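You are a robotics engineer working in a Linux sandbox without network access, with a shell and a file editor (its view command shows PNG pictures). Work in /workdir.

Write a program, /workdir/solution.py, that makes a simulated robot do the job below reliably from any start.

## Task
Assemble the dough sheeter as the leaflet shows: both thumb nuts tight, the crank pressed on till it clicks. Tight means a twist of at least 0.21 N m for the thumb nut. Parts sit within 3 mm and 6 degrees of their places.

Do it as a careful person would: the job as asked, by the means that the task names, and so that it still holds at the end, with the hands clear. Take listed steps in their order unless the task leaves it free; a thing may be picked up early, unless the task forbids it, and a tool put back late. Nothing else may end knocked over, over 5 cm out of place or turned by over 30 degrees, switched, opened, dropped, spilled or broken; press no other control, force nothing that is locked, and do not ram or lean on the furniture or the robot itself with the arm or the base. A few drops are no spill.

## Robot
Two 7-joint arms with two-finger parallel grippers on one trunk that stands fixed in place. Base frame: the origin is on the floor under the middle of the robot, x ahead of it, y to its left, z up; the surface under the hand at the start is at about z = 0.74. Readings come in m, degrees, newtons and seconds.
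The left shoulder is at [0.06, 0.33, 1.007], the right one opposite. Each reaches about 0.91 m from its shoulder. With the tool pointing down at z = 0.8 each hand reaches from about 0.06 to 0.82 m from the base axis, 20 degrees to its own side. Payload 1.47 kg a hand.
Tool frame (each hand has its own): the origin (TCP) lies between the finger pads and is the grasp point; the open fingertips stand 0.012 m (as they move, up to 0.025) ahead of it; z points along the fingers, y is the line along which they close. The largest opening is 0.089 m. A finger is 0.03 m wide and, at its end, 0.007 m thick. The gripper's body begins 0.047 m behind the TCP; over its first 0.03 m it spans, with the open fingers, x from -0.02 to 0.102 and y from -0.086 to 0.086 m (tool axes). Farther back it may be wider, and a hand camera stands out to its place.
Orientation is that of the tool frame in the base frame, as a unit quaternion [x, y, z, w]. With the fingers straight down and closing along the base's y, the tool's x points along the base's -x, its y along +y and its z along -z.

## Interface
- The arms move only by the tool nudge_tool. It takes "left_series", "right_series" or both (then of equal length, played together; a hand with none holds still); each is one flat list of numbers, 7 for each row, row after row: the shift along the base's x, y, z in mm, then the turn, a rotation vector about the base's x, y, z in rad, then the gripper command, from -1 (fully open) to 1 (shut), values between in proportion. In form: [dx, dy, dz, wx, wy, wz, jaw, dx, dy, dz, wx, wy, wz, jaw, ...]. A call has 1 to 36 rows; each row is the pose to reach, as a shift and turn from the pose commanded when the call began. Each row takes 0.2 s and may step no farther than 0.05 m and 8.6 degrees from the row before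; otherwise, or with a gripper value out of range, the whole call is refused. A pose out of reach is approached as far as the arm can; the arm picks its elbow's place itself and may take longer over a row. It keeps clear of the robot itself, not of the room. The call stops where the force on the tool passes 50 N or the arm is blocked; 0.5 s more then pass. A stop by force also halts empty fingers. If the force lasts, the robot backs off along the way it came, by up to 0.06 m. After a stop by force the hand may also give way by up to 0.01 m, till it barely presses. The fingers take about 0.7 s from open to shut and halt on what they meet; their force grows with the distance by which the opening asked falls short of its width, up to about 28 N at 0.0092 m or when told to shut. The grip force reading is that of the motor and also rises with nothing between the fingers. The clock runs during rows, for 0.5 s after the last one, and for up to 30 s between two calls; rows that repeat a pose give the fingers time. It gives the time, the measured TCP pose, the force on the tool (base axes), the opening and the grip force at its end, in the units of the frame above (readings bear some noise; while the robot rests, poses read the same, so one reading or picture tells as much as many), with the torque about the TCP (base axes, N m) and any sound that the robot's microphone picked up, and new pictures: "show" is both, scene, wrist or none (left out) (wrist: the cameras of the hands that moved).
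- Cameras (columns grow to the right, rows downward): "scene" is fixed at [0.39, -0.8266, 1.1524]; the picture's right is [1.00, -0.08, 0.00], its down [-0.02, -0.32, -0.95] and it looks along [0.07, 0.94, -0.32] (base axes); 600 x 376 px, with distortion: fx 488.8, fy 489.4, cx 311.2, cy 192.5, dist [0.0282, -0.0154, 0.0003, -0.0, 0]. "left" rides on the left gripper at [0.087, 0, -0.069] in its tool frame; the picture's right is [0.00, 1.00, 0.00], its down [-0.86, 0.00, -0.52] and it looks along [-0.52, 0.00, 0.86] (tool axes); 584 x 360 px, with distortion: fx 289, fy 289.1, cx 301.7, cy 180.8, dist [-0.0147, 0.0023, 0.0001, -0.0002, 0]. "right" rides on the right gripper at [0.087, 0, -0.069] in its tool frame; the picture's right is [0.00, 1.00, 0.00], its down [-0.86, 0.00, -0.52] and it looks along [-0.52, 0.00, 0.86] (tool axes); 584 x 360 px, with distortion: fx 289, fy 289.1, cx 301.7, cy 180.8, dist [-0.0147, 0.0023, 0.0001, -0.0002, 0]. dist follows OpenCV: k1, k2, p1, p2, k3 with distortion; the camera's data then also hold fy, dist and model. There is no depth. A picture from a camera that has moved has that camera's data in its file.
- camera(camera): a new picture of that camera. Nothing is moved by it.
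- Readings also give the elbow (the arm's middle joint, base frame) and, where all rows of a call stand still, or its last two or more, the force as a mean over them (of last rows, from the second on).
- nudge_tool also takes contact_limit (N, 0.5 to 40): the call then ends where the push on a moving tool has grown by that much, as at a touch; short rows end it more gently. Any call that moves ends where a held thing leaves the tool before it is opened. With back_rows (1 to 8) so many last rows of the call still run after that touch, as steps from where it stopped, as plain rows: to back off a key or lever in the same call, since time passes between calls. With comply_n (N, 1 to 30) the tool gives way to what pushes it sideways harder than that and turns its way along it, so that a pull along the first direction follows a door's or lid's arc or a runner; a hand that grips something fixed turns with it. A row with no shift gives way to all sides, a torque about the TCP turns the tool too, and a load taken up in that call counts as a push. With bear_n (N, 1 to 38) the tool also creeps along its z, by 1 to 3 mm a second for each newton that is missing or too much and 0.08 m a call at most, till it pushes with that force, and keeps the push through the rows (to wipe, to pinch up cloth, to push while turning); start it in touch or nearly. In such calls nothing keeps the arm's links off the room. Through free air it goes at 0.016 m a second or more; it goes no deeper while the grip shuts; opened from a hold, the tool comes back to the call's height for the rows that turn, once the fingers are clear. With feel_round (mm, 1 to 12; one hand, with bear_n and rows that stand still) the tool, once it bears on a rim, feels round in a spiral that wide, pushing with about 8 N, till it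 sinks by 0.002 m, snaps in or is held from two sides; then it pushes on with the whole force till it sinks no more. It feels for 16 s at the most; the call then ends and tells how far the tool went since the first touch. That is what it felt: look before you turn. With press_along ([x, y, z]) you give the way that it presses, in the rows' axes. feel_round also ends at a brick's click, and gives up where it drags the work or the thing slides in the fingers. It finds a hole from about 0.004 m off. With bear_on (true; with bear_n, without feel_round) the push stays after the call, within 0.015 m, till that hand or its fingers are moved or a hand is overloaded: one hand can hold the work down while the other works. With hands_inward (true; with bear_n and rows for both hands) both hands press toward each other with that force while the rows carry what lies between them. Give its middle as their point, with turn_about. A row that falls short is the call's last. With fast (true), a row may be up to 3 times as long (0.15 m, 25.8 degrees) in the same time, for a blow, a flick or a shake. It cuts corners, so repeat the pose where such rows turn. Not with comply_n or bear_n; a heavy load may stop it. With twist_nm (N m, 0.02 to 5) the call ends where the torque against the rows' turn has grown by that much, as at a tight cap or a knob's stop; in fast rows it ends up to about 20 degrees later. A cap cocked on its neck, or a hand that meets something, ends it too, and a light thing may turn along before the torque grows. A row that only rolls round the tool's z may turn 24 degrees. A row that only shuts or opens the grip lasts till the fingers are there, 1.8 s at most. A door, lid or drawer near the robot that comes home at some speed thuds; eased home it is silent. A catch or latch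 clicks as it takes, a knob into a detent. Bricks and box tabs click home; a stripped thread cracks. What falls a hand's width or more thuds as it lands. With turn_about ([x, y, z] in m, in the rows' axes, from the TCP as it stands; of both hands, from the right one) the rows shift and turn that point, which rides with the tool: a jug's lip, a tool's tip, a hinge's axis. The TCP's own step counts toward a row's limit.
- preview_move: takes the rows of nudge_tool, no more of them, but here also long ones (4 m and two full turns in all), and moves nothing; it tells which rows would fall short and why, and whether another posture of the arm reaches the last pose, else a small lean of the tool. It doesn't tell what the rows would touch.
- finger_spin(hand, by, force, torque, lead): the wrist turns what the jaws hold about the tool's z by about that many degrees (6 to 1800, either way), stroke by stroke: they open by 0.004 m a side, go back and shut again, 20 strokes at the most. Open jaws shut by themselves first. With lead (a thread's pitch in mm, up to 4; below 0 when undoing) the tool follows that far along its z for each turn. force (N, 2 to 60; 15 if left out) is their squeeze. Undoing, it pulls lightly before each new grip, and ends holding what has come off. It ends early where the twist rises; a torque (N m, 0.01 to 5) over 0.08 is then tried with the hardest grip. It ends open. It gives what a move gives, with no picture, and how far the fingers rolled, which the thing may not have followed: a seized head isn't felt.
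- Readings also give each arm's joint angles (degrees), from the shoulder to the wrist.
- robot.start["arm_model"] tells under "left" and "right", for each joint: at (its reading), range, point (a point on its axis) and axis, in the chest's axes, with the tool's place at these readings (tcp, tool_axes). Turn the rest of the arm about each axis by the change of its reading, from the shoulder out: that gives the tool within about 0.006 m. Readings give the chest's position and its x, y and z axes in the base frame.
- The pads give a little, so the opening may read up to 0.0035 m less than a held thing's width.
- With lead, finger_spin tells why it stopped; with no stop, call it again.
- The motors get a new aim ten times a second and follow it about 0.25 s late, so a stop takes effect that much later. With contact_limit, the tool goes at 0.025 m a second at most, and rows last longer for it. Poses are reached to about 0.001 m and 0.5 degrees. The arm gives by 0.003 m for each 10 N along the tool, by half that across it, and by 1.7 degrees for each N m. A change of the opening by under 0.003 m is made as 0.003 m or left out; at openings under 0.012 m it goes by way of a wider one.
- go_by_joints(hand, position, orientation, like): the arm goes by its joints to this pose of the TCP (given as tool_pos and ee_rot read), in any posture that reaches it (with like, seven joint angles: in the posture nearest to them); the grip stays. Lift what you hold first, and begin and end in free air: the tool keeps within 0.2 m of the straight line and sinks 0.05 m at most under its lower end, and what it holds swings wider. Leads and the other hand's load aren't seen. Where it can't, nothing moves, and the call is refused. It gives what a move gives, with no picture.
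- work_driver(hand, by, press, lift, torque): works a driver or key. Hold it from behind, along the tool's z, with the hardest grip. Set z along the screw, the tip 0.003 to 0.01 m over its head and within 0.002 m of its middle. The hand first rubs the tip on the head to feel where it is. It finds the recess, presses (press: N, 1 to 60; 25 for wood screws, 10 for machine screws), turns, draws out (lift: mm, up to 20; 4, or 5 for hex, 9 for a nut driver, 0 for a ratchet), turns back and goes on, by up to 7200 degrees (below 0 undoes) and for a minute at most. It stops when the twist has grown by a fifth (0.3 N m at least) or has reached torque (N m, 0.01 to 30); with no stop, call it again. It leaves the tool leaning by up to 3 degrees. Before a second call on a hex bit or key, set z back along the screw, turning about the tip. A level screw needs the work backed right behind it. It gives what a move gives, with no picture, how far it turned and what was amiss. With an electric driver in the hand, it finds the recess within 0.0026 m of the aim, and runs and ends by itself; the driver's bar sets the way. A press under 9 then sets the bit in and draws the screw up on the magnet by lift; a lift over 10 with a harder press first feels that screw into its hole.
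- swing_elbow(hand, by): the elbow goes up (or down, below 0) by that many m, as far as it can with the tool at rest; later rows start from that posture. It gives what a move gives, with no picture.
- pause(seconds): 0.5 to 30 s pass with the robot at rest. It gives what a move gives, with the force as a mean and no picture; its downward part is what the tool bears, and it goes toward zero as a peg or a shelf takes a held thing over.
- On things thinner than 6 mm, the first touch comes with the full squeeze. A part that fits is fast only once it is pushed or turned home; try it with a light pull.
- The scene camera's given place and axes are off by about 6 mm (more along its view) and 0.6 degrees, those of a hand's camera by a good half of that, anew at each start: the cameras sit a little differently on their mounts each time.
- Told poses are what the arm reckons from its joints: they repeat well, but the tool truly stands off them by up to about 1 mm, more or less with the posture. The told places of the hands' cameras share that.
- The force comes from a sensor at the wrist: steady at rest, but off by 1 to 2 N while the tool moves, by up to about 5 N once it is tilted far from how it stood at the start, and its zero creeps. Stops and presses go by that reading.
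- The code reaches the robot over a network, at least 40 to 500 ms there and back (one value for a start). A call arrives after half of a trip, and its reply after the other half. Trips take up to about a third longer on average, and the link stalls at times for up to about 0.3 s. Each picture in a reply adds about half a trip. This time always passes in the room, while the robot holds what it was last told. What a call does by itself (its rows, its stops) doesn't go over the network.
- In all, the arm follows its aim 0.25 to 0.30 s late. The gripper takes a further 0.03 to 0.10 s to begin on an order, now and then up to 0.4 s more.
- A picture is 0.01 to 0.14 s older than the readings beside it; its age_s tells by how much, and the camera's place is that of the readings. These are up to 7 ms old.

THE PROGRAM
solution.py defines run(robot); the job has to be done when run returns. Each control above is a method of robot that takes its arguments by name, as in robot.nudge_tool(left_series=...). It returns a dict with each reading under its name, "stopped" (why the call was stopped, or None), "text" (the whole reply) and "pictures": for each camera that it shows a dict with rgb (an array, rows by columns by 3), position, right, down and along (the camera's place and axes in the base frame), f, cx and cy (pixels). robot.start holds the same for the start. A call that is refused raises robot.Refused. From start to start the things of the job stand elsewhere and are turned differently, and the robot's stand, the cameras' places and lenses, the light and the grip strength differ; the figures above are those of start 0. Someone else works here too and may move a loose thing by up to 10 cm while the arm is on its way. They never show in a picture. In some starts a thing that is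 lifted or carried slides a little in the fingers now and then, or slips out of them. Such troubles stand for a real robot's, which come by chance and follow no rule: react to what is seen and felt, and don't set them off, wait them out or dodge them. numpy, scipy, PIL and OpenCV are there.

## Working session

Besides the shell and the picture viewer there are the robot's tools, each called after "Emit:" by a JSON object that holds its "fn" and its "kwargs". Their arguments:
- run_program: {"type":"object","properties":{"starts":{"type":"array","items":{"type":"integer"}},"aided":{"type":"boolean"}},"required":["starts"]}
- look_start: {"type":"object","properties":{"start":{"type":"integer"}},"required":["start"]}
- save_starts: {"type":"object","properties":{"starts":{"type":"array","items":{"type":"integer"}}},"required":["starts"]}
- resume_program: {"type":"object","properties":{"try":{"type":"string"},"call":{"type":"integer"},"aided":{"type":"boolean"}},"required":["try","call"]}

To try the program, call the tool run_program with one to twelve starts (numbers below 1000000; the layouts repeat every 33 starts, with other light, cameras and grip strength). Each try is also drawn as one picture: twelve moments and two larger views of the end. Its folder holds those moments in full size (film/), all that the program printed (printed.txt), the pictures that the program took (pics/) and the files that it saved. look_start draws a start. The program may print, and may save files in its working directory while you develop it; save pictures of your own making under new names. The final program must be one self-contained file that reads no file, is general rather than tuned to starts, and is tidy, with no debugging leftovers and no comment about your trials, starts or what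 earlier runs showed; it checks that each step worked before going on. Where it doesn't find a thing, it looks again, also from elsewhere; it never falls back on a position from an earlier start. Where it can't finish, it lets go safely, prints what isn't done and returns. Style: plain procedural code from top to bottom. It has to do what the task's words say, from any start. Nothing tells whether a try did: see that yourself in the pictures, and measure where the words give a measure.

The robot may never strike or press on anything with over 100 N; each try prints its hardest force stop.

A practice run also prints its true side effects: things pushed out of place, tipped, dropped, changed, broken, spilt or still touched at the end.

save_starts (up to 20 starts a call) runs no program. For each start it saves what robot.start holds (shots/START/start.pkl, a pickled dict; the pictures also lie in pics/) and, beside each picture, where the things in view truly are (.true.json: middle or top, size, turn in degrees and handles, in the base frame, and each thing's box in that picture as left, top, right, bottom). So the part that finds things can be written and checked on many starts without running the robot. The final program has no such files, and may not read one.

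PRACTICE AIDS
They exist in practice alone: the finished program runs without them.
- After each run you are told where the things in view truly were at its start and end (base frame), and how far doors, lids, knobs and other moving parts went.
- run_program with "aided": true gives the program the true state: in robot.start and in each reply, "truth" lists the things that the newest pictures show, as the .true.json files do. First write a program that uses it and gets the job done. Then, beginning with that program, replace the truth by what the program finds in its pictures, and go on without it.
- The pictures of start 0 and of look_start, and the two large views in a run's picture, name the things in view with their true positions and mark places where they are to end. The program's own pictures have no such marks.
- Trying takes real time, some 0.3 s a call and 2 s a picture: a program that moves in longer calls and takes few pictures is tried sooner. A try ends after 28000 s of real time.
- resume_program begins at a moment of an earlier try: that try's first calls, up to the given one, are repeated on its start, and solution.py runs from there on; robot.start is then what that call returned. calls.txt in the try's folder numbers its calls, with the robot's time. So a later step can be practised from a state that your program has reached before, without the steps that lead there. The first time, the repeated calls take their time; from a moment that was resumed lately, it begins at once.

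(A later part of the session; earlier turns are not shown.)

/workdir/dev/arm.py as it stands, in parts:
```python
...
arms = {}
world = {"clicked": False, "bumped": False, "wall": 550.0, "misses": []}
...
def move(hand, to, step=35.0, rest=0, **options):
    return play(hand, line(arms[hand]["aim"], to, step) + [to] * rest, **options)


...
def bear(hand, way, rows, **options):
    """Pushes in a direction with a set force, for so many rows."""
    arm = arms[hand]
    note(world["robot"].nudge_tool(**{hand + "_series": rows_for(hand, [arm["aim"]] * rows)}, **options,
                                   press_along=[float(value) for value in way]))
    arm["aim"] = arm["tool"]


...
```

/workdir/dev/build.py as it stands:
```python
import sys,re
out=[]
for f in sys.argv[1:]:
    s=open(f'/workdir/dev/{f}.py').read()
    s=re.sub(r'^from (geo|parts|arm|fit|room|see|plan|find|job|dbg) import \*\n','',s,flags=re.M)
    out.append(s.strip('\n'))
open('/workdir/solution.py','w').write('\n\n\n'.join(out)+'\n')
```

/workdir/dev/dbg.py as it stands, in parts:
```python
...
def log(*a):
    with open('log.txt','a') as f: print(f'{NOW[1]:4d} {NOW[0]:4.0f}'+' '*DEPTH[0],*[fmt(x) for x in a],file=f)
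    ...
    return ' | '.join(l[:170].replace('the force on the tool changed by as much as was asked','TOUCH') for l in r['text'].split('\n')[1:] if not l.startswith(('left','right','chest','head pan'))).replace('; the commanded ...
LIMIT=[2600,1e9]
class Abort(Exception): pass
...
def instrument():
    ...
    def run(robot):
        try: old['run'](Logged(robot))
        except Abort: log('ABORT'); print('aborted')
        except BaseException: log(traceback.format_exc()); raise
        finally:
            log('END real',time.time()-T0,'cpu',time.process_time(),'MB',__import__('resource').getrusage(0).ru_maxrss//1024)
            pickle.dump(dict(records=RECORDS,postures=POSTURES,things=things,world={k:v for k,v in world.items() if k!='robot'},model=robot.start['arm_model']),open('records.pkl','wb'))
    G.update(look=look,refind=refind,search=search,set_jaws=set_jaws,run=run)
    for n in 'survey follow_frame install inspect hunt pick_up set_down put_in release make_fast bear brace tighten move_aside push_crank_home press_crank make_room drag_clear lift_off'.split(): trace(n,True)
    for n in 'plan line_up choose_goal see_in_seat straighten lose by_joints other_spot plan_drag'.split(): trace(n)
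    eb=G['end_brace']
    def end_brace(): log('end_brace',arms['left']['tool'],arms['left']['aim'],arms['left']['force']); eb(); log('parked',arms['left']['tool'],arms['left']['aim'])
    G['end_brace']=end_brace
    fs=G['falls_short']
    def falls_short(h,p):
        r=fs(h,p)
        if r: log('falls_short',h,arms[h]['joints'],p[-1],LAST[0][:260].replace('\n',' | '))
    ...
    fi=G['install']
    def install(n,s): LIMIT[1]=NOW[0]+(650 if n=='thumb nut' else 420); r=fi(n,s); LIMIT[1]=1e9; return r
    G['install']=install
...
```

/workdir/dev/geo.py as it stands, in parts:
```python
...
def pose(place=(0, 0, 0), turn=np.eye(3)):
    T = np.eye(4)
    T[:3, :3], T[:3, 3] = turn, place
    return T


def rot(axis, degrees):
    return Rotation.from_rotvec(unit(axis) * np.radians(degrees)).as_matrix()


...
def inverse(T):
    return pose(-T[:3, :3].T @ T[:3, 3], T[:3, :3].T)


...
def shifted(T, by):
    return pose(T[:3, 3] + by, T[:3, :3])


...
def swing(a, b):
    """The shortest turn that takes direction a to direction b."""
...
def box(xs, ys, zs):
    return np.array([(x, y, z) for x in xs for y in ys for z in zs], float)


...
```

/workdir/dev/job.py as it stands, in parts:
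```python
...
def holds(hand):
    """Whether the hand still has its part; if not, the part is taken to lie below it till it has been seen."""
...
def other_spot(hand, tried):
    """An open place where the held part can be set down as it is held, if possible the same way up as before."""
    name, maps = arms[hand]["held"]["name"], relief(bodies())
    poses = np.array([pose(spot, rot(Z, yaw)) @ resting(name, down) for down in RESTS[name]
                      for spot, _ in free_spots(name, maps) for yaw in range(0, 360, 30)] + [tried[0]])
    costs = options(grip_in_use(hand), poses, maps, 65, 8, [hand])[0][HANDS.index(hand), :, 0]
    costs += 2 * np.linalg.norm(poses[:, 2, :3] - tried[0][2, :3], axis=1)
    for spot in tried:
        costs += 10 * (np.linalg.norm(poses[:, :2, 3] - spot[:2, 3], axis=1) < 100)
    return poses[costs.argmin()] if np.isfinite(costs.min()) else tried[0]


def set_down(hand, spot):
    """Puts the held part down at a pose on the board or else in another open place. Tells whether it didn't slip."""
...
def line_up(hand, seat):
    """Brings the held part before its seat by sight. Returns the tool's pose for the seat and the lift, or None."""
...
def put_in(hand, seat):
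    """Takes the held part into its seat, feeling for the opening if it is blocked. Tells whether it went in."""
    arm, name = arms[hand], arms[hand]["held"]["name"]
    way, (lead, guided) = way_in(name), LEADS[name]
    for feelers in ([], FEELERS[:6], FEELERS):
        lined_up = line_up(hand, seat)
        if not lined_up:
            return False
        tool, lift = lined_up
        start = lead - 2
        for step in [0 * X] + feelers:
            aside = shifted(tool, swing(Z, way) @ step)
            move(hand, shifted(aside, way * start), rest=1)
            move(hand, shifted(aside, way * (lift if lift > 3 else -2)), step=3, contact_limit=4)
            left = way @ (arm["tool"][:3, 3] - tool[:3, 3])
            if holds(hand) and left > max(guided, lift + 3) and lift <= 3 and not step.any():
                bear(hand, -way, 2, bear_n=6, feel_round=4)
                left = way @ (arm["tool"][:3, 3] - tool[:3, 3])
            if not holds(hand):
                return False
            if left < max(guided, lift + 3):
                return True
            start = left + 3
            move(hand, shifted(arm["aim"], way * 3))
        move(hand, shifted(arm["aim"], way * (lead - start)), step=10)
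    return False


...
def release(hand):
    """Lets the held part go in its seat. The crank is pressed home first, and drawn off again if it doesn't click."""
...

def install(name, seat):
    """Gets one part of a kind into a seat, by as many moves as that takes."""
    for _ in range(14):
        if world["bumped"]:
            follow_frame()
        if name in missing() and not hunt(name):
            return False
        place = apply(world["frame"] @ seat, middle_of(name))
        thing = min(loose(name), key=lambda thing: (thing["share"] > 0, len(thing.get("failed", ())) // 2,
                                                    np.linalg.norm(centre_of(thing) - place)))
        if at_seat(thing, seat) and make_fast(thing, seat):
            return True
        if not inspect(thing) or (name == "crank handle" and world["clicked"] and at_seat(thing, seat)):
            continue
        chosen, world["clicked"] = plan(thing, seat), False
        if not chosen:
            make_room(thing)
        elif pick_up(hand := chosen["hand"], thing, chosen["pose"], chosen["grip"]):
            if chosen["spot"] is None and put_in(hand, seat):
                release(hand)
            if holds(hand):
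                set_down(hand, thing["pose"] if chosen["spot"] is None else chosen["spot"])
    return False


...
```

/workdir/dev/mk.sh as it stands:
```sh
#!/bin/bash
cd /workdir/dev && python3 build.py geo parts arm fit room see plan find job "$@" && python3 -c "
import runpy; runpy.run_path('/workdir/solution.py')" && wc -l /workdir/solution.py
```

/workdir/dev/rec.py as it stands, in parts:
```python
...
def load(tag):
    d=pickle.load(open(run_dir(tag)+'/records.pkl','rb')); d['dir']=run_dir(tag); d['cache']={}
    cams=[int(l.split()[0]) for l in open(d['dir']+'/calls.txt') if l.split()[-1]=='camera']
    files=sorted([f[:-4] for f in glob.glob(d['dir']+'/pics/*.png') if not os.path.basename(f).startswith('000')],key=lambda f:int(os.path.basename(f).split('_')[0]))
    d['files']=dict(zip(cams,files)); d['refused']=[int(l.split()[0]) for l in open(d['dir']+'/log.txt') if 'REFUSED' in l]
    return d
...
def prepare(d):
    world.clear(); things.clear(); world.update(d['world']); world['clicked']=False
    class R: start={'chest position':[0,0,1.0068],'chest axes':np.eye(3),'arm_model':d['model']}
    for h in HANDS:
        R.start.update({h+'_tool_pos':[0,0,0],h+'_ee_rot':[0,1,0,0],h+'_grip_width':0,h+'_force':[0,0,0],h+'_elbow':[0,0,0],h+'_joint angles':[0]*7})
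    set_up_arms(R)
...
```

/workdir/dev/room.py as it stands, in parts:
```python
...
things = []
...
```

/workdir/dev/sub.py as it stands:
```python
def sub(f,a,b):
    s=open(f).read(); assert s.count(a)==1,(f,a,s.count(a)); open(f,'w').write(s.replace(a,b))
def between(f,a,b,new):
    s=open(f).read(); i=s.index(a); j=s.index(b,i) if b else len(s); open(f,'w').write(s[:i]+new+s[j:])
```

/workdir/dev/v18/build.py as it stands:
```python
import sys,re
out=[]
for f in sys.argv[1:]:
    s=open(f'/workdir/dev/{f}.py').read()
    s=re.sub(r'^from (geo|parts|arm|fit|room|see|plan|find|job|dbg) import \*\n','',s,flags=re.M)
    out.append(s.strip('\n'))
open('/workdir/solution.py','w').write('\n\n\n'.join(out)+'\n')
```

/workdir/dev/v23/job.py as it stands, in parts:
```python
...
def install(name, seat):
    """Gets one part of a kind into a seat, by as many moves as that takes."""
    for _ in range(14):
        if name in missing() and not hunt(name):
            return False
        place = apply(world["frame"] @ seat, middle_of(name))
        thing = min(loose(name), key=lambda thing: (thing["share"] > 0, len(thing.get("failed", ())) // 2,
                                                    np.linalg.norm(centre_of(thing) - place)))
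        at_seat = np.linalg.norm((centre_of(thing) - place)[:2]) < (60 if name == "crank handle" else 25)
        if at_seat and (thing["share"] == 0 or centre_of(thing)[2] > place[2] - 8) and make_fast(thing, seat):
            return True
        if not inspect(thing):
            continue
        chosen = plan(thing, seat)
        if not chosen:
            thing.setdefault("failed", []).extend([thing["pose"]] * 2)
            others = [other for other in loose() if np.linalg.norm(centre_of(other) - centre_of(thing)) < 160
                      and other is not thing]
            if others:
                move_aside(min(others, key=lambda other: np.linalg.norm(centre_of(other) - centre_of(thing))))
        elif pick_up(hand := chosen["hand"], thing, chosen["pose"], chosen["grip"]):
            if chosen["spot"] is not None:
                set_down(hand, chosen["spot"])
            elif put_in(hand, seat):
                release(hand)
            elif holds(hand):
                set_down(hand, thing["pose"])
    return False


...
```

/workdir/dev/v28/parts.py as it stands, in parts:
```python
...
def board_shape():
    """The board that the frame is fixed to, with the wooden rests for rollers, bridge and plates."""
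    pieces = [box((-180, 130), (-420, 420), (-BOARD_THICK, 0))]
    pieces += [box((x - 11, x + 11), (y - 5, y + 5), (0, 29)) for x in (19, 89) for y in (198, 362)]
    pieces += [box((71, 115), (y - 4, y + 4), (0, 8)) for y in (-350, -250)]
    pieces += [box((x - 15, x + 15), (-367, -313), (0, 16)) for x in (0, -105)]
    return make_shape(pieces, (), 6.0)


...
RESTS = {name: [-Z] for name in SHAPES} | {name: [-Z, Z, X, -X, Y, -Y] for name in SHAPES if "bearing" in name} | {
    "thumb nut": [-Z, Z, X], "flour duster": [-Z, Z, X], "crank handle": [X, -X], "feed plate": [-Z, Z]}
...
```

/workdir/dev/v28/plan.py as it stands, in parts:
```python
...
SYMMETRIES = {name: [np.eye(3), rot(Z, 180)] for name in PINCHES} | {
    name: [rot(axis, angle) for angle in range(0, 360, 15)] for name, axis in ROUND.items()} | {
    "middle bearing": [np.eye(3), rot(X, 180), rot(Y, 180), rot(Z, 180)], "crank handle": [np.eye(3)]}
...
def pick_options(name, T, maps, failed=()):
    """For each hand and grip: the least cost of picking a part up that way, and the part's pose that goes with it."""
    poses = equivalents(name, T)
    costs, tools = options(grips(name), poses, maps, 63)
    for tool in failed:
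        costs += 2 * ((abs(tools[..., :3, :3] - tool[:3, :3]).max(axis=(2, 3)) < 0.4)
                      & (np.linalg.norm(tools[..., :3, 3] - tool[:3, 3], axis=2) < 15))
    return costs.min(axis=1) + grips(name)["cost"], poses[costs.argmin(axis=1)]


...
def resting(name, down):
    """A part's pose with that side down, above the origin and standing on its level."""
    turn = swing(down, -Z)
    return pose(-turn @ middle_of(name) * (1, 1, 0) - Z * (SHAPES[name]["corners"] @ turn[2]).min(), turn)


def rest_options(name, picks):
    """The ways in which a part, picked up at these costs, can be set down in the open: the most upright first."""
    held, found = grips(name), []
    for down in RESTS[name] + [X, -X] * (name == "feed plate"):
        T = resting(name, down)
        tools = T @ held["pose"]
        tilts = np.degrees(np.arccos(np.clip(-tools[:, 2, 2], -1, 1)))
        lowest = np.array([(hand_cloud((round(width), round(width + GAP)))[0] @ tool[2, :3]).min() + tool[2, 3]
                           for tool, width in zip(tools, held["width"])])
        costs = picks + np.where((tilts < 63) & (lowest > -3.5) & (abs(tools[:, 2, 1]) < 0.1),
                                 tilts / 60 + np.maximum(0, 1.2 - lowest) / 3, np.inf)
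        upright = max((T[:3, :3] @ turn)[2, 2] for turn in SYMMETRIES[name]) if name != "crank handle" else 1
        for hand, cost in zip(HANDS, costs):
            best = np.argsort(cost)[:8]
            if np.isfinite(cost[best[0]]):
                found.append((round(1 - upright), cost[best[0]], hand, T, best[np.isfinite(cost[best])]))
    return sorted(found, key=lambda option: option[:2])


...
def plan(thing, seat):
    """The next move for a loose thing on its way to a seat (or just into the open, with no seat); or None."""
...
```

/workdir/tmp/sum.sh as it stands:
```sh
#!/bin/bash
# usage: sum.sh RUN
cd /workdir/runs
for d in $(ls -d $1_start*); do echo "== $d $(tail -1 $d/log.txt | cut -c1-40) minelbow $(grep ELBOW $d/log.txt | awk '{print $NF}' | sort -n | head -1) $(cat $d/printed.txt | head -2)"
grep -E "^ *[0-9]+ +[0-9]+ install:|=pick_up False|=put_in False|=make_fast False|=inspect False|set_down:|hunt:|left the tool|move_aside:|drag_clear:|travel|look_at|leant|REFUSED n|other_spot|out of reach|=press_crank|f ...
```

```bash
cd /workdir/dev; mkdir -p v32; cp geo.py parts.py arm.py fit.py room.py see.py plan.py find.py job.py v32/; python3 - <<'E'
from sub import *
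sub('parts.py','''    pieces += [box((x - 11, x + 11), (y - 5, y + 5), (0, 29)) for x in (19, 89) for y in (198, 362)]''',
'''    pieces += [box((x - 11.5, x + 11.5), (y - 5.5, y + 5.5), (0, 29.5)) for x in (19, 89) for y in (194, 366.5)]''')
sub('plan.py','''        costs += 2 * ((abs(tools[..., :3, :3] - tool[:3, :3]).max(axis=(2, 3)) < 0.4)
                      & (np.linalg.norm(tools[..., :3, 3] - tool[:3, 3], axis=2) < 15))
''','''        alike, gap = (tools * tool)[..., :3, :3].sum(axis=2), np.linalg.norm((tools - tool)[..., :3, 3], axis=2)
        costs += (gap < 15) * (abs(alike).min(axis=2) > 0.9) * np.where(alike[..., 0] > 0, 3, 1)
''')
sub('plan.py','''def rest_options(name, picks):''','''def lean_of(name, poses):
    """For a part's poses: 0 if it is the way up that it is mounted, 1 if on its side and 2 if upside down."""
    ups = np.array(SYMMETRIES[name])[:, :, 2]
    return np.round(1 - (poses[..., 2, :3] @ ups.T).max(axis=-1)) * (name != "crank handle")


def rest_options(name, picks):''')
sub('plan.py','''        upright = max((T[:3, :3] @ turn)[2, 2] for turn in SYMMETRIES[name]) if name != "crank handle" else 1
''','')
sub('plan.py','found.append((round(1 - upright), cost','found.append((lean_of(name, T), cost')
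sub('job.py','''    """An open place where the held part can be set down as it is held, if possible the same way up as before."""''',
'''    """An open place where the held part can be set down as it is held, and as upright as can be."""''')
sub('job.py','''    costs += 2 * np.linalg.norm(poses[:, 2, :3] - tried[0][2, :3], axis=1)
''','''    costs += 3 * lean_of(name, poses) + 0.5 * np.linalg.norm(poses[:, 2, :3] - tried[0][2, :3], axis=1)
''')
between('job.py','''        start = lead - 2
''','''            start = left + 3
''','''        start, end, enough = lead - 2, (lift if lift > 3 else -2), max(guided, lift + 3)
        for step in [0 * X] + feelers:
            aside = shifted(tool, swing(Z, way) @ step)
            move(hand, shifted(aside, way * start), rest=1)
            move(hand, shifted(aside, way * end), step=3, contact_limit=4)
            left = way @ (arm["tool"] - tool)[:3, 3]
            if holds(hand) and left > enough and lift <= 3 and not step.any():
                bear(hand, -way, 2, bear_n=6, feel_round=4)
                off = (arm["tool"] - tool)[:3, 3]
                if enough < way @ off < left - 4:
                    tool = shifted(tool, off - way * (way @ off))
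                    move(hand, shifted(tool, way * end), step=3, contact_limit=4)
                left = way @ (arm["tool"] - tool)[:3, 3]
            if not holds(hand):
                return False
            if left < enough:
                return True
''')
sub('job.py','''def install(name, seat):''','''def put_back(hand, grip):
    """Sets a part that would not go in down again, upright if it can be, so that it is taken by another grip."""
    thing = arms[hand]["held"]
    if set_down(hand, other_spot(hand, [thing["pose"]]) if lean_of(thing["name"], thing["pose"]) else thing["pose"]):
        thing["failed"] = [thing["pose"] @ grip["pose"]]


def install(name, seat):''')
sub('job.py','''    for _ in range(14):
        if world["bumped"]''','''    for _ in range(20):
        if world["bumped"]''')
sub('job.py','''            if chosen["spot"] is None and put_in(hand, seat):
                release(hand)
            if holds(hand):
                set_down(hand, thing["pose"] if chosen["spot"] is None else chosen["spot"])
''','''            if chosen["spot"] is not None:
                set_down(hand, chosen["spot"])
            elif put_in(hand, seat):
                release(hand)
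            if holds(hand):
                put_back(hand, chosen["grip"])
''')
E
grep -n "198\|362" *.py | grep -v "^[a-z][0-9]" | head; cat find.py
```

```text
from plan import *

# ----------------------------------------------------------------------------------------------------------------
# Looking round
# ----------------------------------------------------------------------------------------------------------------

KIT = ["white roller", "steel roller", "top bridge", "crank handle", "flour duster"] + 2 * [
    "bottom bearing", "middle bearing", "top bearing", "feed plate", "thumb nut"]
# Points to look at on a hand's own side of the frame (x, y), for a first look round and for a wider one.
ROUNDS = ([(60, 200), (60, 400), (-110, 380), (-110, 170)],
          [(-150, 20), (160, 60), (170, 300), (60, 520), (-140, 520), (-30, 280), (0, 60)])
# How far the rollers, and the crank with them, can slide along their axes.
END_PLAY = 3.0


def loose(name=None):
    return [thing for thing in things if thing["state"] == "loose" and name in (None, thing["name"])]


def missing():
    names = list(KIT)
    for thing in things:
        names.remove(thing["name"])
    return names


def hands_for(point):
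    """Both hands, the one nearer to a point first."""
    return sorted(HANDS, key=lambda hand: np.linalg.norm(point - arms[hand]["points"][0]))


def find_leaflet(views):
    """Tries the leaflet in all places on the table behind the board."""
    scenes = [scene(view, [body for body in bodies() if body[0]["name"] != "leaflet"]) for view in views]
    poses = world["frame"] @ [pose((x, y, -BOARD_THICK), rot(Z, yaw)) for x in range(140, 421, 14)
                              for y in range(-300, 301, 20) for yaw in range(-40, 41, 5)]
    poses = climb("leaflet", poses, np.ones(len(poses), bool), scenes, [(60, 4, 0), (30, 2, 0), (12, 1, 1)])[0]
    poses = np.array([polished("leaflet", T, True, scenes)[0] for T in poses])
    earned, possible = judge("leaflet", poses, scenes)
    if (earned / (possible + 30))[earned.argmax()] > 0.33:
        world["leaflet"] = poses[earned.argmax()]


def find_frame():
    """Looks at the table from high up, from further places if need be, till the frame shows."""
    views = []
    for x, y, pitch in ((430, 230, 15), (400, 200, 35), (330, 260, 0)):
        for hand in HANDS[::-1]:
            target = np.array((x, y * SIDES[hand], 1230)) + 500 * rot(Y, pitch) @ -Z * (-1, 1, 1)
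            if travel(hand, looking_at(target, 180, -pitch, 500), rest=2):
                views.append(look(hand))
        scenes = [scene(view, bodies()) for view in views]
        finds = [search("frame", seed, showing(scenes, seed))
                 for seed in seeds("frame", scenes, (550, 0), (350, 450), (30,))[:3]]
        found = max((found for found in finds if found["share"] > 0.33), key=lambda f: f["merit"], default=None)
        if found:
            world["frame"] = found["pose"] @ pose(turn=rot(Z, 180 * (found["pose"][0, 0] < 0)))
            world["wall"] = world["frame"][1, 3] + WALL_Y
            find_leaflet(views)
            return True
    return False


def circle_frame(hand, distance, pitches):
    take_turn(hand)
    views = []
    for pitch in pitches:
        views += filter(None, [look_at(hand, apply(world["frame"], 50 * Z), distance, pitch, views)])
    return views


def calibration_views(hand):
    """Looks at the frame from three sides, and learns from that how the hand's camera sits."""
    for attempt in range(3):
        arms[hand]["mount"] = np.eye(4)
        views = circle_frame(hand, 260 + 25 * attempt, (10, 40, 40))
        sightings = [refind("frame", world["frame"], [scene(view, [])], (10, 10, 8, 0.5, 0.5, 2), (5, 5, 5, 2, 2, 2))[0]
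                     for view in views]
        if len(views) > 1:
            frame, slip = calibrate(hand, views, sightings)
            if slip < 0.8:
                return views, frame
    return views, world["frame"]


def look_round(hand, spots, pitch=15):
    take_turn(hand)
    return list(filter(None, (look_at(hand, apply(world["frame"], (x, y * SIDES[hand], 0)), 330, pitch)
                              for x, y in spots)))


def survey():
    """Finds the frame, the leaflet and the parts."""
    if not find_frame():
        return False
    views, frames = [], []
    for hand in HANDS[::-1]:
        near, world["frame"] = calibration_views(hand)
        views, frames = views + near + look_round(hand, ROUNDS[0]), frames + [world["frame"]]
    world["frame"] = twisted(frames[0], twist_between(*frames) / 2)
    find_leaflet(views)
    find(views, missing(), apply(world["frame"], (-10, 0, 0)), (230, 520))
    return True


def landmarks():
    """The bodies by which to tell where the frame is, with their seats: itself, and the bridge once that is on."""
    return [("frame", np.eye(4))] + [(thing["name"], thing["seat"]) for thing in things
                                     if thing["name"] == "top bridge" and thing["state"] == "mounted"]


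def follow_frame():
    """After a bump: finds the frame anew from high up, and takes what lies on the board to have gone with it."""
    views, before, share = circle_frame(world["turn"], 330, (15, 35, 45)), world["frame"], 0
    name, seat = landmarks()[-1]
    riders = [thing for thing in loose() if ground(centre_of(thing)) > board_level() - 1]
    for reach in (35, 15, 5) if views else ():
        known = [body for body in bodies(*loose()) if body[0]["name"] != name and reach < 10]
        T, share = refind(name, world["frame"] @ seat, [scene(view, known) for view in views],
                          (reach, reach, 0, 0, 0, reach / 8), (4, 4, 0.5, 0.1, 0.1, 1.5))
        world["frame"] = twisted(before, twist_between(before, T @ inverse(seat)) * (1, 1, 0, 0, 0, 1))
    world.update(frame=world["frame"] if share > 0.33 else before, bumped=False)
    for thing in riders:
        thing["pose"] = world["frame"] @ inverse(before) @ thing["pose"]


def in_full_sight(view, thing):
    pixels = project(view, apply(thing["pose"], SHAPES[thing["name"]]["corners"]))[0]
    return (in_picture(view, pixels).all() and not view["covered"][tuple(pixels.astype(int).T[::-1])].any()
            and hidden(view["eye"][:3, 3], core_of(thing), bodies(thing)).mean() < 0.2)


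def drop_stale(views, *left_out):
    """Forgets the loose things that the views show to be gone from their places."""
    scenes = [scene(view, bodies(*loose())) for view in views]
    for thing in loose():
        verdicts = [judge(thing["name"], thing["pose"][None], [seen], 0)
                    for seen in scenes if in_full_sight(seen, thing)]
        shares = [earned[0] / possible[0] for earned, possible in verdicts if possible[0] > 60]
        if shares and max(shares) < 0.03 and not any(thing is other for other in left_out):
            lose(thing)


def lose(thing):
    """Forgets a thing. If it had been seen where it now doesn't show, such a sight counts for less from now on."""
    things[:] = [other for other in things if other is not thing]
    world["last seen", thing["name"]] = centre_of(thing)
    if thing["share"] > 0:
        world["misses"].append((thing["name"], thing["pose"][:3, 3]))


def hunt(name):
    """Looks for a part that isn't where it was last known to be: near there first, then all over the table."""
    last = world.pop(("last seen", name), None)
    if last is not None:
        hand, views = hands_for(last)[0], []
        take_turn(hand)
        for _ in range(2):
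            views += filter(None, [look_at(hand, np.r_[last[:2], board_level()], 330, 25, views)])
        drop_stale(views)
        find(views, missing(), last, (240, 240))
    for spots, pitch in ((ROUNDS[0], 15), (None, 45), (ROUNDS[1], 15), (ROUNDS[0] + ROUNDS[1], 40)):
        for hand in sorted(HANDS, key=lambda hand: hand != world["turn"]):
            if name in missing() and spots:
                views = look_round(hand, spots, pitch)
                drop_stale(views)
                find(views, missing(), apply(world["frame"], (20, 290 * SIDES[hand], 0)), (260, 370))
            elif name in missing():
                views = circle_frame(hand, 280, (15, pitch, pitch))
                find(views, missing(), world["frame"][:3, 3], (130, 150), (12, 35, 60, 85, 110, 135))
    return name not in missing()


def inspect(thing):
    """Takes a close look at a loose thing, and tells whether it was there."""
    name, centre, views = thing["name"], centre_of(thing), []
    distance, found = 190 if SHAPES[name]["radius"] < 50 else 250, {"share": 0}
    seed = apply(thing["pose"], SHAPES[name]["pieces"][-1].mean(axis=0)) if name == "crank handle" else centre
    near, far = hands_for(centre)
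    for count in (2, 1):
        hand = near if views or count == 2 else far
        take_turn(hand)
        for _ in range(count):
            views += filter(None, [look_at(hand, centre, distance, 30, views, thing)])
        if not views:
            continue
        scenes = [scene(view, bodies(thing)) for view in views]
        found = search(name, seed, scenes, True)
        T, share = refind(name, thing["pose"], scenes, (3, 3, 3, 5, 5, 5), (2, 2, 2, 4, 4, 4))
        if judge(name, T[None], scenes)[0][0] > 1.1 * found["merit"]:
            found.update(pose=T, share=share)
        if found["share"] > 0.38:
            break
    there = found["share"] > 0.3
    if there:
        thing.update(found)
    else:
        lose(thing)
    drop_stale(views, thing)
    find(views, missing(), centre, (160, 160))
    return there


def frame_in(view):
    """The frame's pose as a view shows it, or else the bridge on it. Where the board has slid, that is noted."""
    arm, narrow = arms[view["hand"]], (1.2, 1.2, 1, 0.15, 0.15, 0.3)
    held = [(SHAPES[arm["held"]["name"]], view["tool"] @ arm["in hand"])] if arm["held"] else []
    for (name, seat), enough in zip(landmarks(), (250, 90)):
        known = held + [body for body in bodies() if body[0]["name"] != name]
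        if len(seen_edges(view, SHAPES[name], world["frame"] @ seat, known)) >= enough:
            T, share = refind(name, world["frame"] @ seat, [scene(view, known)], (6, 10, 0, 0, 0, 1.2), narrow)
            if share > 0.33:
                slide = twist_between(world["frame"], T @ inverse(seat)) * (1, 1, 0, 0, 0, 1)
                world["frame"] = twisted(world["frame"], slide * np.clip(np.linalg.norm(slide[:2]) / 2.5, 0.15, 1))
                return T @ inverse(seat)
    known = held + [body for body in bodies() if body[0]["name"] != "frame"]
    return fit(SHAPES["frame"], world["frame"], [view], (3, 2, 1.5, 1.5), spread(narrow[:3], narrow[3:]), known)[0]


def see_in_hand(view):
    """Corrects where the held part sits between the fingers; tells whether it showed."""
    arm = arms[view["hand"]]
    T, share = refind(arm["held"]["name"], view["tool"] @ arm["in hand"], [scene(view, bodies(), 0.7)],
                      (6, 0, 8, 0, 13, 0), (1.2, 0.5, 1.5, 0.7, 3, 0.7), view["tool"][:3, :3])
    if share > 0.24:
        arm["in hand"] = inverse(view["tool"]) @ T
    return share > 0.24


def see_in_seat(hand, thing, seat):
    """Where a part that was let go at a seat now is, in the frame's axes; None if it doesn't show there."""
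    name, views, seen, before = thing["name"], [], None, thing["pose"]
    wide = {"crank handle": (2, 6, 2, 2, 40, 2)}.get(name, (3, 3, 14, 6, 6, 5))
    narrow = {"crank handle": (0.7, 2, 0.7, 1, 10, 1)}.get(name, (1, 1, 2, 1.5, 1.5, 1.5))
    take_turn(hand)
    for _ in range(3):
        thing["pose"] = world["frame"] @ seat
        view = look_at(hand, centre_of(thing), 180 if SHAPES[name]["radius"] < 50 else 240, 45, views, thing)
        if view:
            shown = frame_in(view)
            view["eye"] = world["frame"] @ inverse(shown) @ view["eye"]
            views.append(view)
            scenes = [scene(view, bodies(thing), 0.7) for view in views]
            T, share = refind(name, world["frame"] @ seat, scenes, wide, narrow)
            seen = inverse(world["frame"]) @ T if share > 0.26 else None
            if share > 0.36 and sits(name, seen, seat):
                break
    thing["pose"] = before if seen is None else world["frame"] @ seen
    return seen


def sits(name, T, seat):
    """Whether a part at pose T (frame's axes) is in a seat; a nut may be anywhere on its stud's thread."""
    if T is None:
        return False
    off = T[:3, 3] - seat[:3, 3]
    if name == "thumb nut":
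        off[2] = T[2, 3] - np.clip(T[2, 3], NUT_DOWN, NUT_ON_STUD + 1)
    if name == "crank handle":
        off[1] -= np.clip(off[1], -END_PLAY, 0)
    axes = [Y] if name == "crank handle" else [ROUND[name]] if name in ROUND else [X, Z]
    return np.linalg.norm(off) < 2.6 and all((T[:3, :3] @ axis) @ axis > np.cos(np.radians(5)) for axis in axes)
```

```bash
cd /workdir/dev; export OMP_NUM_THREADS=1 OPENBLAS_NUM_THREADS=1; sed -i "s/push_crank_home press_crank make_room/push_crank_home press_crank put_back make_room/; s/(650 if n=='thumb nut' else 420)/(750 if n=='thumb nut' else 650)/; s/LIMIT=\[2600/LIMIT=[3000/" dbg.py; sed -i 's/set_down:|/set_down:|put_back:|/; s/other_spot|Error" | cut/other_spot|put_back|Error" | cut/' ../tmp/sum.sh; ./mk.sh dbg; cat > q15.py <<'E'
from rec import *
d=load('32_426'); prepare(d); things.clear(); world['turn']='left'
for n in RESTS:
    if n in SYMMETRIES: print(n,[float(lean_of(n,resting(n,dn))) for dn in RESTS[n]], lean_of(n,np.array([resting(n,dn) for dn in RESTS[n]])))
F=world['frame']
th={'name':'steel roller','state':'loose','pose':F@pose((50.5,193.9,18.1),rot(Z,13))}; things.append(th)
for k in range(4):
    c=plan(th,pose((0,0,98))); t=c['pose']@c['grip']['pose']; print(c['hand'],round(c['cost'],2),(inverse(F)@t)[:3,3].round(1),(inverse(F)@t)[:3,[0,2]].T.round(2).tolist()); th.setdefault('failed',[]).append(t)
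E
python3 q15.py
```

```text
2357 /workdir/solution.py
bottom bearing [0.0, 2.0, 1.0, 1.0, 1.0, 1.0] [0. 2. 1. 1. 1. 1.]
middle bearing [0.0, 0.0, 1.0, 1.0, 1.0, 1.0] [0. 0. 1. 1. 1. 1.]
top bearing [0.0, 2.0, 1.0, 1.0, 1.0, 1.0] [0. 2. 1. 1. 1. 1.]
white roller [0.0] [0.]
steel roller [0.0] [0.]
feed plate [0.0, 2.0] [0. 2.]
top bridge [0.0] [0.]
thumb nut [-0.0, 2.0, 1.0] [-0.  2.  1.]
flour duster [-0.0, 2.0, 1.0] [-0.  2.  1.]
crank handle [0.0, 0.0] [0. 0.]
left 7.18 [ 41.7 231.8  37.5] [[-0.19, 0.84, -0.5], [0.11, -0.49, -0.87]]
left 8.68 [ 41.7 231.8  37.5] [[0.19, -0.84, 0.5], [0.11, -0.49, -0.87]]
left 11.18 [ 41.7 231.8  37.5] [[-0.19, 0.84, -0.5], [0.11, -0.49, -0.87]]
left 12.68 [ 41.7 231.8  37.5] [[0.19, -0.84, 0.5], [0.11, -0.49, -0.87]]
```

Emit:
{"fn": "run_program", "kwargs": {"starts": [425,429,430,431,432,433], "aided": true}}

```text
start 425: the program ran to its end; ended at 1526 s after 736 calls; force stops 0; side effects: none; picture: runs/033_start425/film.png
truly, at the start (base frame, m): bottom bearing middle [0.246, -0.044, 0.761], turned -29.0 degrees; middle bearing middle [0.217, 0.089, 0.757], turned -96.0 degrees; middle bearing middle [0.349, 0.443, 0.772], turned 135.0 degrees; top bearing middle [0.334, 0.178, 0.765], turned 155.0 degrees; white roller middle [0.444, 0.31, 0.779], turned 0.0 degrees; steel roller middle [0.514, 0.299, 0.779], turned 0.0 degrees; feed plate middle [0.425, -0.31, 0.772], turned -90.0 degrees; feed plate middle [0.278, -0.271, 0.77], turned 11.0 degrees; top bridge middle [0.518, -0.27, 0.77], turned -90.0 degrees; flour duster middle [0.574, 0.072, 0.768], turned 126.0 degrees; thumb nut middle [0.294, 0.247, 0.76], turned -16.0 degrees; thumb nut middle [0.457, -0.139, 0.76], turned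 -145.0 degrees; crank handle middle [0.303, -0.155, 0.763], turned 0.0 degrees; sheeter frame middle [0.425, 0.03, 0.825], turned -90.0 degrees; sheeter board middle [0.4, 0.03, 0.76], turned -90.0 degrees; leaflet middle [0.777, 0.03, 0.873], turned -100.0 degrees
truly, at the end (base frame, m): bottom bearing middle [0.424, -0.055, 0.801], turned 90.0 degrees; bottom bearing middle [0.424, 0.116, 0.801], turned 90.0 degrees; middle bearing middle [0.425, -0.055, 0.83], turned -90.0 degrees; middle bearing middle [0.425, 0.116, 0.83], turned -90.0 degrees; top bearing middle [0.425, 0.116, 0.863], turned 90.0 degrees; white roller middle [0.425, 0.031, 0.81], turned 0.0 degrees; steel roller middle [0.425, 0.02, 0.85], turned -180.0 degrees; feed plate middle [0.485, 0.03, 0.826], turned -90.0 degrees; feed plate middle [0.366, 0.03, 0.826], turned -90.0 degrees; top bridge middle [0.425, 0.031, 0.886], turned -90.0 degrees; flour duster middle [0.424, 0.03, 0.912], turned 9.0 degrees; thumb nut middle [0.404, -0.055, 0.892], turned 66.0 degrees; thumb nut middle [0.445, 0.115, 0.892], turned -110.0 degrees; crank handle middle [0.421, -0.11, 0.823], turned 180.0 degrees

start 429: the program ran to its end; ended at 1862 s after 738 calls; force stops 0; side effects: none; picture: runs/033_start429/film.png
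truly, at the start (base frame, m): bottom bearing middle [0.298, 0.392, 0.761], turned -162.0 degrees; bottom bearing middle [0.295, 0.235, 0.761], turned 139.0 degrees; middle bearing middle [0.28, 0.297, 0.772], turned -145.0 degrees; middle bearing middle [0.229, 0.395, 0.76], turned 164.0 degrees; top bearing middle [0.376, 0.273, 0.765], turned -20.0 degrees; top bearing middle [0.447, 0.526, 0.751], turned 122.0 degrees; white roller middle [0.444, 0.36, 0.779], turned 0.0 degrees; steel roller middle [0.514, 0.349, 0.779], turned 0.0 degrees; feed plate middle [0.425, -0.26, 0.772], turned -90.0 degrees; feed plate middle [0.32, -0.26, 0.772], turned -90.0 degrees; top bridge middle [0.518, -0.22, 0.77], turned -90.0 degrees; flour duster middle [0.267, 0.01, 0.78], turned -123.0 degrees; thumb nut middle [0.452, -0.083, 0.76], turned -100.0 degrees; thumb nut middle [0.233, 0.106, 0.751], turned 110.0 degrees; crank handle middle [0.303, -0.105, 0.763], turned 0.0 degrees; sheeter frame middle [0.425, 0.08, 0.825], turned -90.0 degrees
truly, at the end (base frame, m): feed plate middle [0.485, 0.08, 0.826], turned 90.0 degrees; feed plate middle [0.366, 0.08, 0.826], turned 90.0 degrees; top bridge middle [0.426, 0.081, 0.886], turned -90.0 degrees; flour duster middle [0.426, 0.081, 0.912], turned -89.0 degrees; thumb nut middle [0.446, 0.165, 0.892], turned -110.0 degrees; thumb nut middle [0.405, -0.005, 0.892], turned 167.0 degrees; crank handle middle [0.422, -0.06, 0.822], turned 180.0 degrees

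start 430: the program ran to its end; ended at 1655 s after 761 calls; force stops 0; side effects: none; picture: runs/033_start430/film.png
truly, at the start (base frame, m): bottom bearing middle [0.287, 0.181, 0.761], turned 3.0 degrees; bottom bearing middle [0.291, 0.43, 0.761], turned 139.0 degrees; middle bearing middle [0.224, 0.297, 0.757], turned -83.0 degrees; middle bearing middle [0.405, 0.176, 0.772], turned -103.0 degrees; top bearing middle [0.574, 0.255, 0.753], turned 176.0 degrees; top bearing middle [0.253, 0.346, 0.765], turned 0.0 degrees; white roller middle [0.444, 0.31, 0.779], turned 0.0 degrees; steel roller middle [0.514, 0.299, 0.779], turned 0.0 degrees; feed plate middle [0.419, -0.375, 0.771], turned 89.0 degrees; feed plate middle [0.32, -0.31, 0.772], turned -90.0 degrees; top bridge middle [0.518, -0.27, 0.77], turned -90.0 degrees; flour duster middle [0.273, -0.014, 0.78], turned 61.0 degrees; thumb nut middle [0.338, 0.236, 0.76], turned -106.0 degrees; thumb nut middle [0.308, 0.058, 0.76], turned -143.0 degrees; crank handle middle [0.303, -0.155, 0.763], turned 0.0 degrees; sheeter frame middle [0.425, 0.03, 0.825], turned -90.0 degrees
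truly, at the end (base frame, m): bottom bearing middle [0.425, -0.055, 0.801], turned -90.0 degrees; middle bearing middle [0.425, 0.116, 0.83], turned -90.0 degrees; middle bearing middle [0.424, -0.055, 0.83], turned -90.0 degrees; top bearing middle [0.424, -0.054, 0.863], turned 90.0 degrees; top bearing middle [0.425, 0.116, 0.863], turned 90.0 degrees; white roller middle [0.425, 0.029, 0.81], turned 0.0 degrees; steel roller middle [0.425, 0.02, 0.85], turned 180.0 degrees; feed plate middle [0.366, 0.031, 0.826], turned -90.0 degrees; feed plate middle [0.484, 0.03, 0.826], turned 90.0 degrees; top bridge middle [0.425, 0.031, 0.886], turned -90.0 degrees; flour duster middle [0.425, 0.032, 0.912], turned 167.0 degrees; thumb nut middle [0.404, -0.055, 0.892], turned -6.0 degrees; thumb nut middle [0.445, 0.115, 0.892], turned 95.0 degrees; crank handle middle [0.421, -0.11, 0.823], turned -179.0 degrees

start 431: the program ran to its end; ended at 1607 s after 681 calls; force stops 0; side effects: none; picture: runs/033_start431/film.png
truly, at the start (base frame, m): bottom bearing middle [0.323, 0.168, 0.751], turned -158.0 degrees; bottom bearing middle [0.38, 0.275, 0.761], turned -100.0 degrees; middle bearing middle [0.479, 0.185, 0.772], turned 178.0 degrees; middle bearing middle [0.5, 0.125, 0.772], turned 13.0 degrees; top bearing middle [0.461, 0.302, 0.765], turned -23.0 degrees; top bearing middle [0.484, 0.407, 0.759], turned 177.0 degrees; white roller middle [0.544, 0.26, 0.779], turned 0.0 degrees; steel roller middle [0.614, 0.249, 0.779], turned 0.0 degrees; feed plate middle [0.525, -0.36, 0.772], turned -90.0 degrees; feed plate middle [0.423, -0.423, 0.771], turned 105.0 degrees; top bridge middle [0.618, -0.32, 0.77], turned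 -90.0 degrees; flour duster middle [0.36, -0.126, 0.78], turned 85.0 degrees; thumb nut middle [0.412, 0.162, 0.76], turned 72.0 degrees; thumb nut middle [0.347, 0.06, 0.76], turned -2.0 degrees; crank handle middle [0.403, -0.205, 0.763], turned 0.0 degrees; sheeter frame middle [0.525, -0.02, 0.825], turned -90.0 degrees
truly, at the end (base frame, m): bottom bearing middle [0.525, -0.105, 0.801], turned -90.0 degrees; bottom bearing middle [0.525, 0.066, 0.801], turned -90.0 degrees; middle bearing middle [0.525, 0.066, 0.83], turned 90.0 degrees; middle bearing middle [0.525, -0.105, 0.83], turned -90.0 degrees; top bearing middle [0.525, -0.105, 0.863], turned 90.0 degrees; top bearing middle [0.525, 0.066, 0.863], turned -90.0 degrees; white roller middle [0.525, -0.019, 0.81], turned 0.0 degrees; steel roller middle [0.525, -0.03, 0.85], turned -180.0 degrees; feed plate middle [0.585, -0.02, 0.826], turned -91.0 degrees; feed plate middle [0.465, -0.02, 0.826], turned -90.0 degrees; top bridge middle [0.525, -0.019, 0.886], turned 90.0 degrees; flour duster middle [0.526, -0.02, 0.912], turned 13.0 degrees; thumb nut middle [0.546, 0.065, 0.892], turned 116.0 degrees; thumb nut middle [0.504, -0.105, 0.892], turned -51.0 degrees; crank handle middle [0.522, -0.16, 0.822], turned -180.0 degrees

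start 432: the program ran to its end; ended at 1681 s after 792 calls; force stops 0; side effects: none; picture: runs/033_start432/film.png
truly, at the start (base frame, m): bottom bearing middle [0.384, 0.376, 0.757], turned -113.0 degrees; bottom bearing middle [0.509, 0.257, 0.761], turned 146.0 degrees; middle bearing middle [0.588, 0.424, 0.765], turned -14.0 degrees; middle bearing middle [0.489, 0.426, 0.751], turned 52.0 degrees; top bearing middle [0.537, 0.416, 0.759], turned 176.0 degrees; top bearing middle [0.449, 0.17, 0.765], turned 8.0 degrees; white roller middle [0.594, 0.26, 0.779], turned 0.0 degrees; steel roller middle [0.664, 0.249, 0.779], turned 0.0 degrees; feed plate middle [0.575, -0.36, 0.772], turned -90.0 degrees; feed plate middle [0.452, -0.432, 0.77], turned 25.0 degrees; top bridge middle [0.668, -0.32, 0.77], turned -90.0 degrees; flour duster middle [0.636, -0.168, 0.78], turned 95.0 degrees; thumb nut middle [0.385, 0.078, 0.753], turned 101.0 degrees; thumb nut middle [0.725, -0.135, 0.748], turned -169.0 degrees; crank handle middle [0.453, -0.205, 0.763], turned 0.0 degrees; sheeter frame middle [0.575, -0.02, 0.825], turned -90.0 degrees
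truly, at the end (base frame, m): bottom bearing middle [0.575, 0.065, 0.801], turned 90.0 degrees; bottom bearing middle [0.575, -0.105, 0.801], turned -90.0 degrees; middle bearing middle [0.575, -0.105, 0.83], turned -90.0 degrees; middle bearing middle [0.575, 0.065, 0.83], turned 90.0 degrees; top bearing middle [0.575, -0.105, 0.863], turned 90.0 degrees; white roller middle [0.576, -0.021, 0.81], turned 0.0 degrees; steel roller middle [0.576, -0.03, 0.85], turned -180.0 degrees; feed plate middle [0.635, -0.02, 0.826], turned -90.0 degrees; feed plate middle [0.516, -0.02, 0.826], turned 90.0 degrees; top bridge middle [0.575, -0.02, 0.886], turned -90.0 degrees; flour duster middle [0.576, -0.02, 0.912], turned -67.0 degrees; thumb nut middle [0.595, 0.065, 0.892], turned -137.0 degrees; thumb nut middle [0.555, -0.105, 0.892], turned 140.0 degrees; crank handle middle [0.573, -0.16, 0.822], turned -180.0 degrees

start 433: the program ran to its end; ended at 1547 s after 817 calls; force stops 0; side effects: none; picture: runs/033_start433/film.png
truly, at the start (base frame, m): bottom bearing middle [0.682, 0.16, 0.751], turned -37.0 degrees; bottom bearing middle [0.363, 0.347, 0.761], turned 54.0 degrees; middle bearing middle [0.469, 0.395, 0.751], turned -71.0 degrees; middle bearing middle [0.41, 0.241, 0.772], turned -104.0 degrees; top bearing middle [0.353, 0.001, 0.765], turned 65.0 degrees; top bearing middle [0.457, 0.127, 0.765], turned -16.0 degrees; white roller middle [0.544, 0.21, 0.779], turned 0.0 degrees; steel roller middle [0.614, 0.199, 0.779], turned 0.0 degrees; feed plate middle [0.525, -0.41, 0.772], turned -90.0 degrees; feed plate middle [0.412, -0.458, 0.77], turned 2.0 degrees; top bridge middle [0.618, -0.37, 0.77], turned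 -90.0 degrees; flour duster middle [0.392, -0.175, 0.78], turned 136.0 degrees; thumb nut middle [0.388, 0.056, 0.76], turned -74.0 degrees; thumb nut middle [0.391, 0.116, 0.76], turned 45.0 degrees; crank handle middle [0.403, -0.255, 0.763], turned 0.0 degrees; sheeter frame middle [0.525, -0.07, 0.825], turned -90.0 degrees
truly, at the end (base frame, m): bottom bearing middle [0.524, -0.156, 0.801], turned 90.0 degrees; bottom bearing middle [0.525, 0.015, 0.801], turned 90.0 degrees; middle bearing middle [0.526, 0.015, 0.83], turned 90.0 degrees; middle bearing middle [0.525, -0.156, 0.83], turned 90.0 degrees; top bearing middle [0.525, -0.156, 0.863], turned -90.0 degrees; white roller middle [0.525, -0.071, 0.81], turned 0.0 degrees; steel roller middle [0.525, -0.08, 0.85], turned 180.0 degrees; feed plate middle [0.584, -0.07, 0.826], turned -90.0 degrees; feed plate middle [0.465, -0.07, 0.826], turned 90.0 degrees; top bridge middle [0.525, -0.071, 0.886], turned -90.0 degrees; flour duster middle [0.525, -0.071, 0.912], turned -173.0 degrees; thumb nut middle [0.546, 0.015, 0.892], turned -60.0 degrees; thumb nut middle [0.504, -0.155, 0.892], turned -156.0 degrees; crank handle middle [0.522, -0.21, 0.823], turned -179.0 degrees
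```

```bash
/workdir/tmp/sum.sh 033 420
```

```text
== 033_start425  736 1526 END real 1788.99 cpu 190.57 MB minelbow  
  bottom bearing: 134:=pick_upFalse 146:=inspectFalse
  feed plate: 477:SLIP 477:travel 477:=put_inFalse
== 033_start429  738 1862 END real 1988.13 cpu 211.63 MB minelbow  
  bottom bearing: 128:=pick_upFalse 138:=inspectFalse
== 033_start430  761 1655 END real 1985.96 cpu 243.62 MB minelbow  
  middle bearing: 199:=pick_upFalse 214:=inspectFalse
== 033_start431  681 1607 END real 1903.45 cpu 189.97 MB minelbow  
  bottom bearing: 96:set_down: 105:other_spot
== 033_start432  792 1681 END real 1974.25 cpu 252.02 MB minelbow  
  bottom bearing: 138:SLIP 138:travel 138:=put_inFalse
  middle bearing: 273:set_down: 301:SLIP 301:=pick_upFalse 322:set_down:
== 033_start433  817 1547 END real 1855.46 cpu 195.73 MB minelbow  
  crank handle: 732:=pick_upFalse 764:=press_crankTrue
```

```bash
cd /workdir/runs; awk '/install: middle bearing <0.0 -85/{f=1} /install: middle bearing <0.0 85/{f=0} f' 033_start425/log.txt | cut -c1-190 | head -50; grep -c "put_back" 033_*/log.txt
```

```text
 210  340 install: middle bearing <0.0 -85.0 78.0|0 0 0>
 210  340  inspect: middle bearing<-208.2 58.7 4.0|-124 7 124>s0.56
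 218  350   search middle bearing<-207.9 58.8 4.6|124 -7 124>s0.56 True err[0.3 -0.5 0.5]t90
 218  350   refind middle bearing (214, 218) [0.2 0.1 0.6 -0.0 0.4 0.2] 0.56 err[0.2 -0.5 0.5]t90
 218  350  =inspect True
 218  350  plan middle bearing<-207.9 58.8 4.6|124 -7 124>s0.56 <0.0 -85.0 78.0|0 0 0> -> (right c5.0 grip(w23 c0.5 tip[-0.1 0.0 -9.2] z[-0.5 0.0 -0.9]) tool<-220.3 60.1 17.0|153 -8 88> spot
 218  350  pick_up: right middle bearing<-207.9 58.8 4.6|124 -7 124>s0.56 <-207.9 58.8 4.6|-5 -90 -5> grip(w23 c0.5 tip[-0.1 0.0 -9.2] z[-0.5 0.0 -0.9])
 225  371   refind middle bearing (225) [-0.8 0.3 0.6 0.2 -0.1 -0.3] 0.55 err[-0.5 -0.2 1.1]t90
 228  375   jaws right 0 -> 22.80 F [0.9 0.0 -0.1]
 228  375   lift_off: right
 230  382   =lift_off True
 230  382  =pick_up True
 230  382  put_in: right <0.0 -85.0 78.0|0 0 0>
 230  382   choose_goal right <0.0 -85.0 78.0|0 0 0> -> (<0.0 -85.0 78.0|0 0 0>, 1.37)
 234  388   refind middle bearing (234) [0.1 -0.0 -0.5 0.1 -5.2 -0.0] 0.56 err[2.7 -0.4 0.9]t4
 234  388   refind frame (234) [0.3 -0.1 0.3 -0.1 -0.2 -0.1] 0.51 
 236  391   refind middle bearing (236) [-2.0 -0.0 -1.0 0.1 -0.4 0.2] 0.56 err[0.8 -0.5 0.3]t1
 236  391   refind frame (236) [-0.0 -0.2 -0.1 -0.1 -0.0 -0.1] 0.51 
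 236  391   line_up right <0.0 -85.0 78.0|0 0 0> -> (<15.3 -85.0 90.4|171 -1 -55>, 1.37)
 238  398   >>  TOUCH right at [16.0 -84.8 89.9] F [-1.3 -1.1 0.7] w 22.80
 238  398  =put_in True
 238  398  release: right
 239  400   jaws right 31.00 -> 30.40 F [-1.2 -0.7 -0.2]
 241  402  =release None
 241  402  make_fast: middle bearing<0.4 -84.8 77.6|0 -0 -0>s0.00 <0.0 -85.0 78.0|0 0 0>
 245  408   refind frame (245) [-0.2 0.3 0.2 0.1 -0.1 -0.1] 0.51 
 245  408   refind middle bearing (245) [0.1 1.1 0.2 -0.3 0.1 -0.4] 0.52 err[0.4 1.1 1.0]t0
 245  408   see_in_seat right middle bearing<0.1 -83.9 78.2|-0 0 -0>s0.00 <0.0 -85.0 78.0|0 0 0> -> <0.1 -83.9 78.2|-0 0 -0>
 245  408  =make_fast True
 245  408 =install True
033_start425/log.txt:0
033_start429/log.txt:0
033_start430/log.txt:0
033_start431/log.txt:0
033_start432/log.txt:0
033_start433/log.txt:0
```

```bash
cd /workdir/dev; export OMP_NUM_THREADS=1 OPENBLAS_NUM_THREADS=1; cat > inj.py <<'E'
_put_in=put_in; _done=set(); LIMIT[0]=4500
def put_in(hand,seat):
    thing=arms[hand]['held']; key=(thing['name'],float(lean_of(thing['name'],thing['pose']))>0)
    if key not in _done:
        _done.add(key); line_up(hand,seat); log('INJECTED failure',key); return False
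    return _put_in(hand,seat)
E
./mk.sh dbg inj
```

```text
2365 /workdir/solution.py
```

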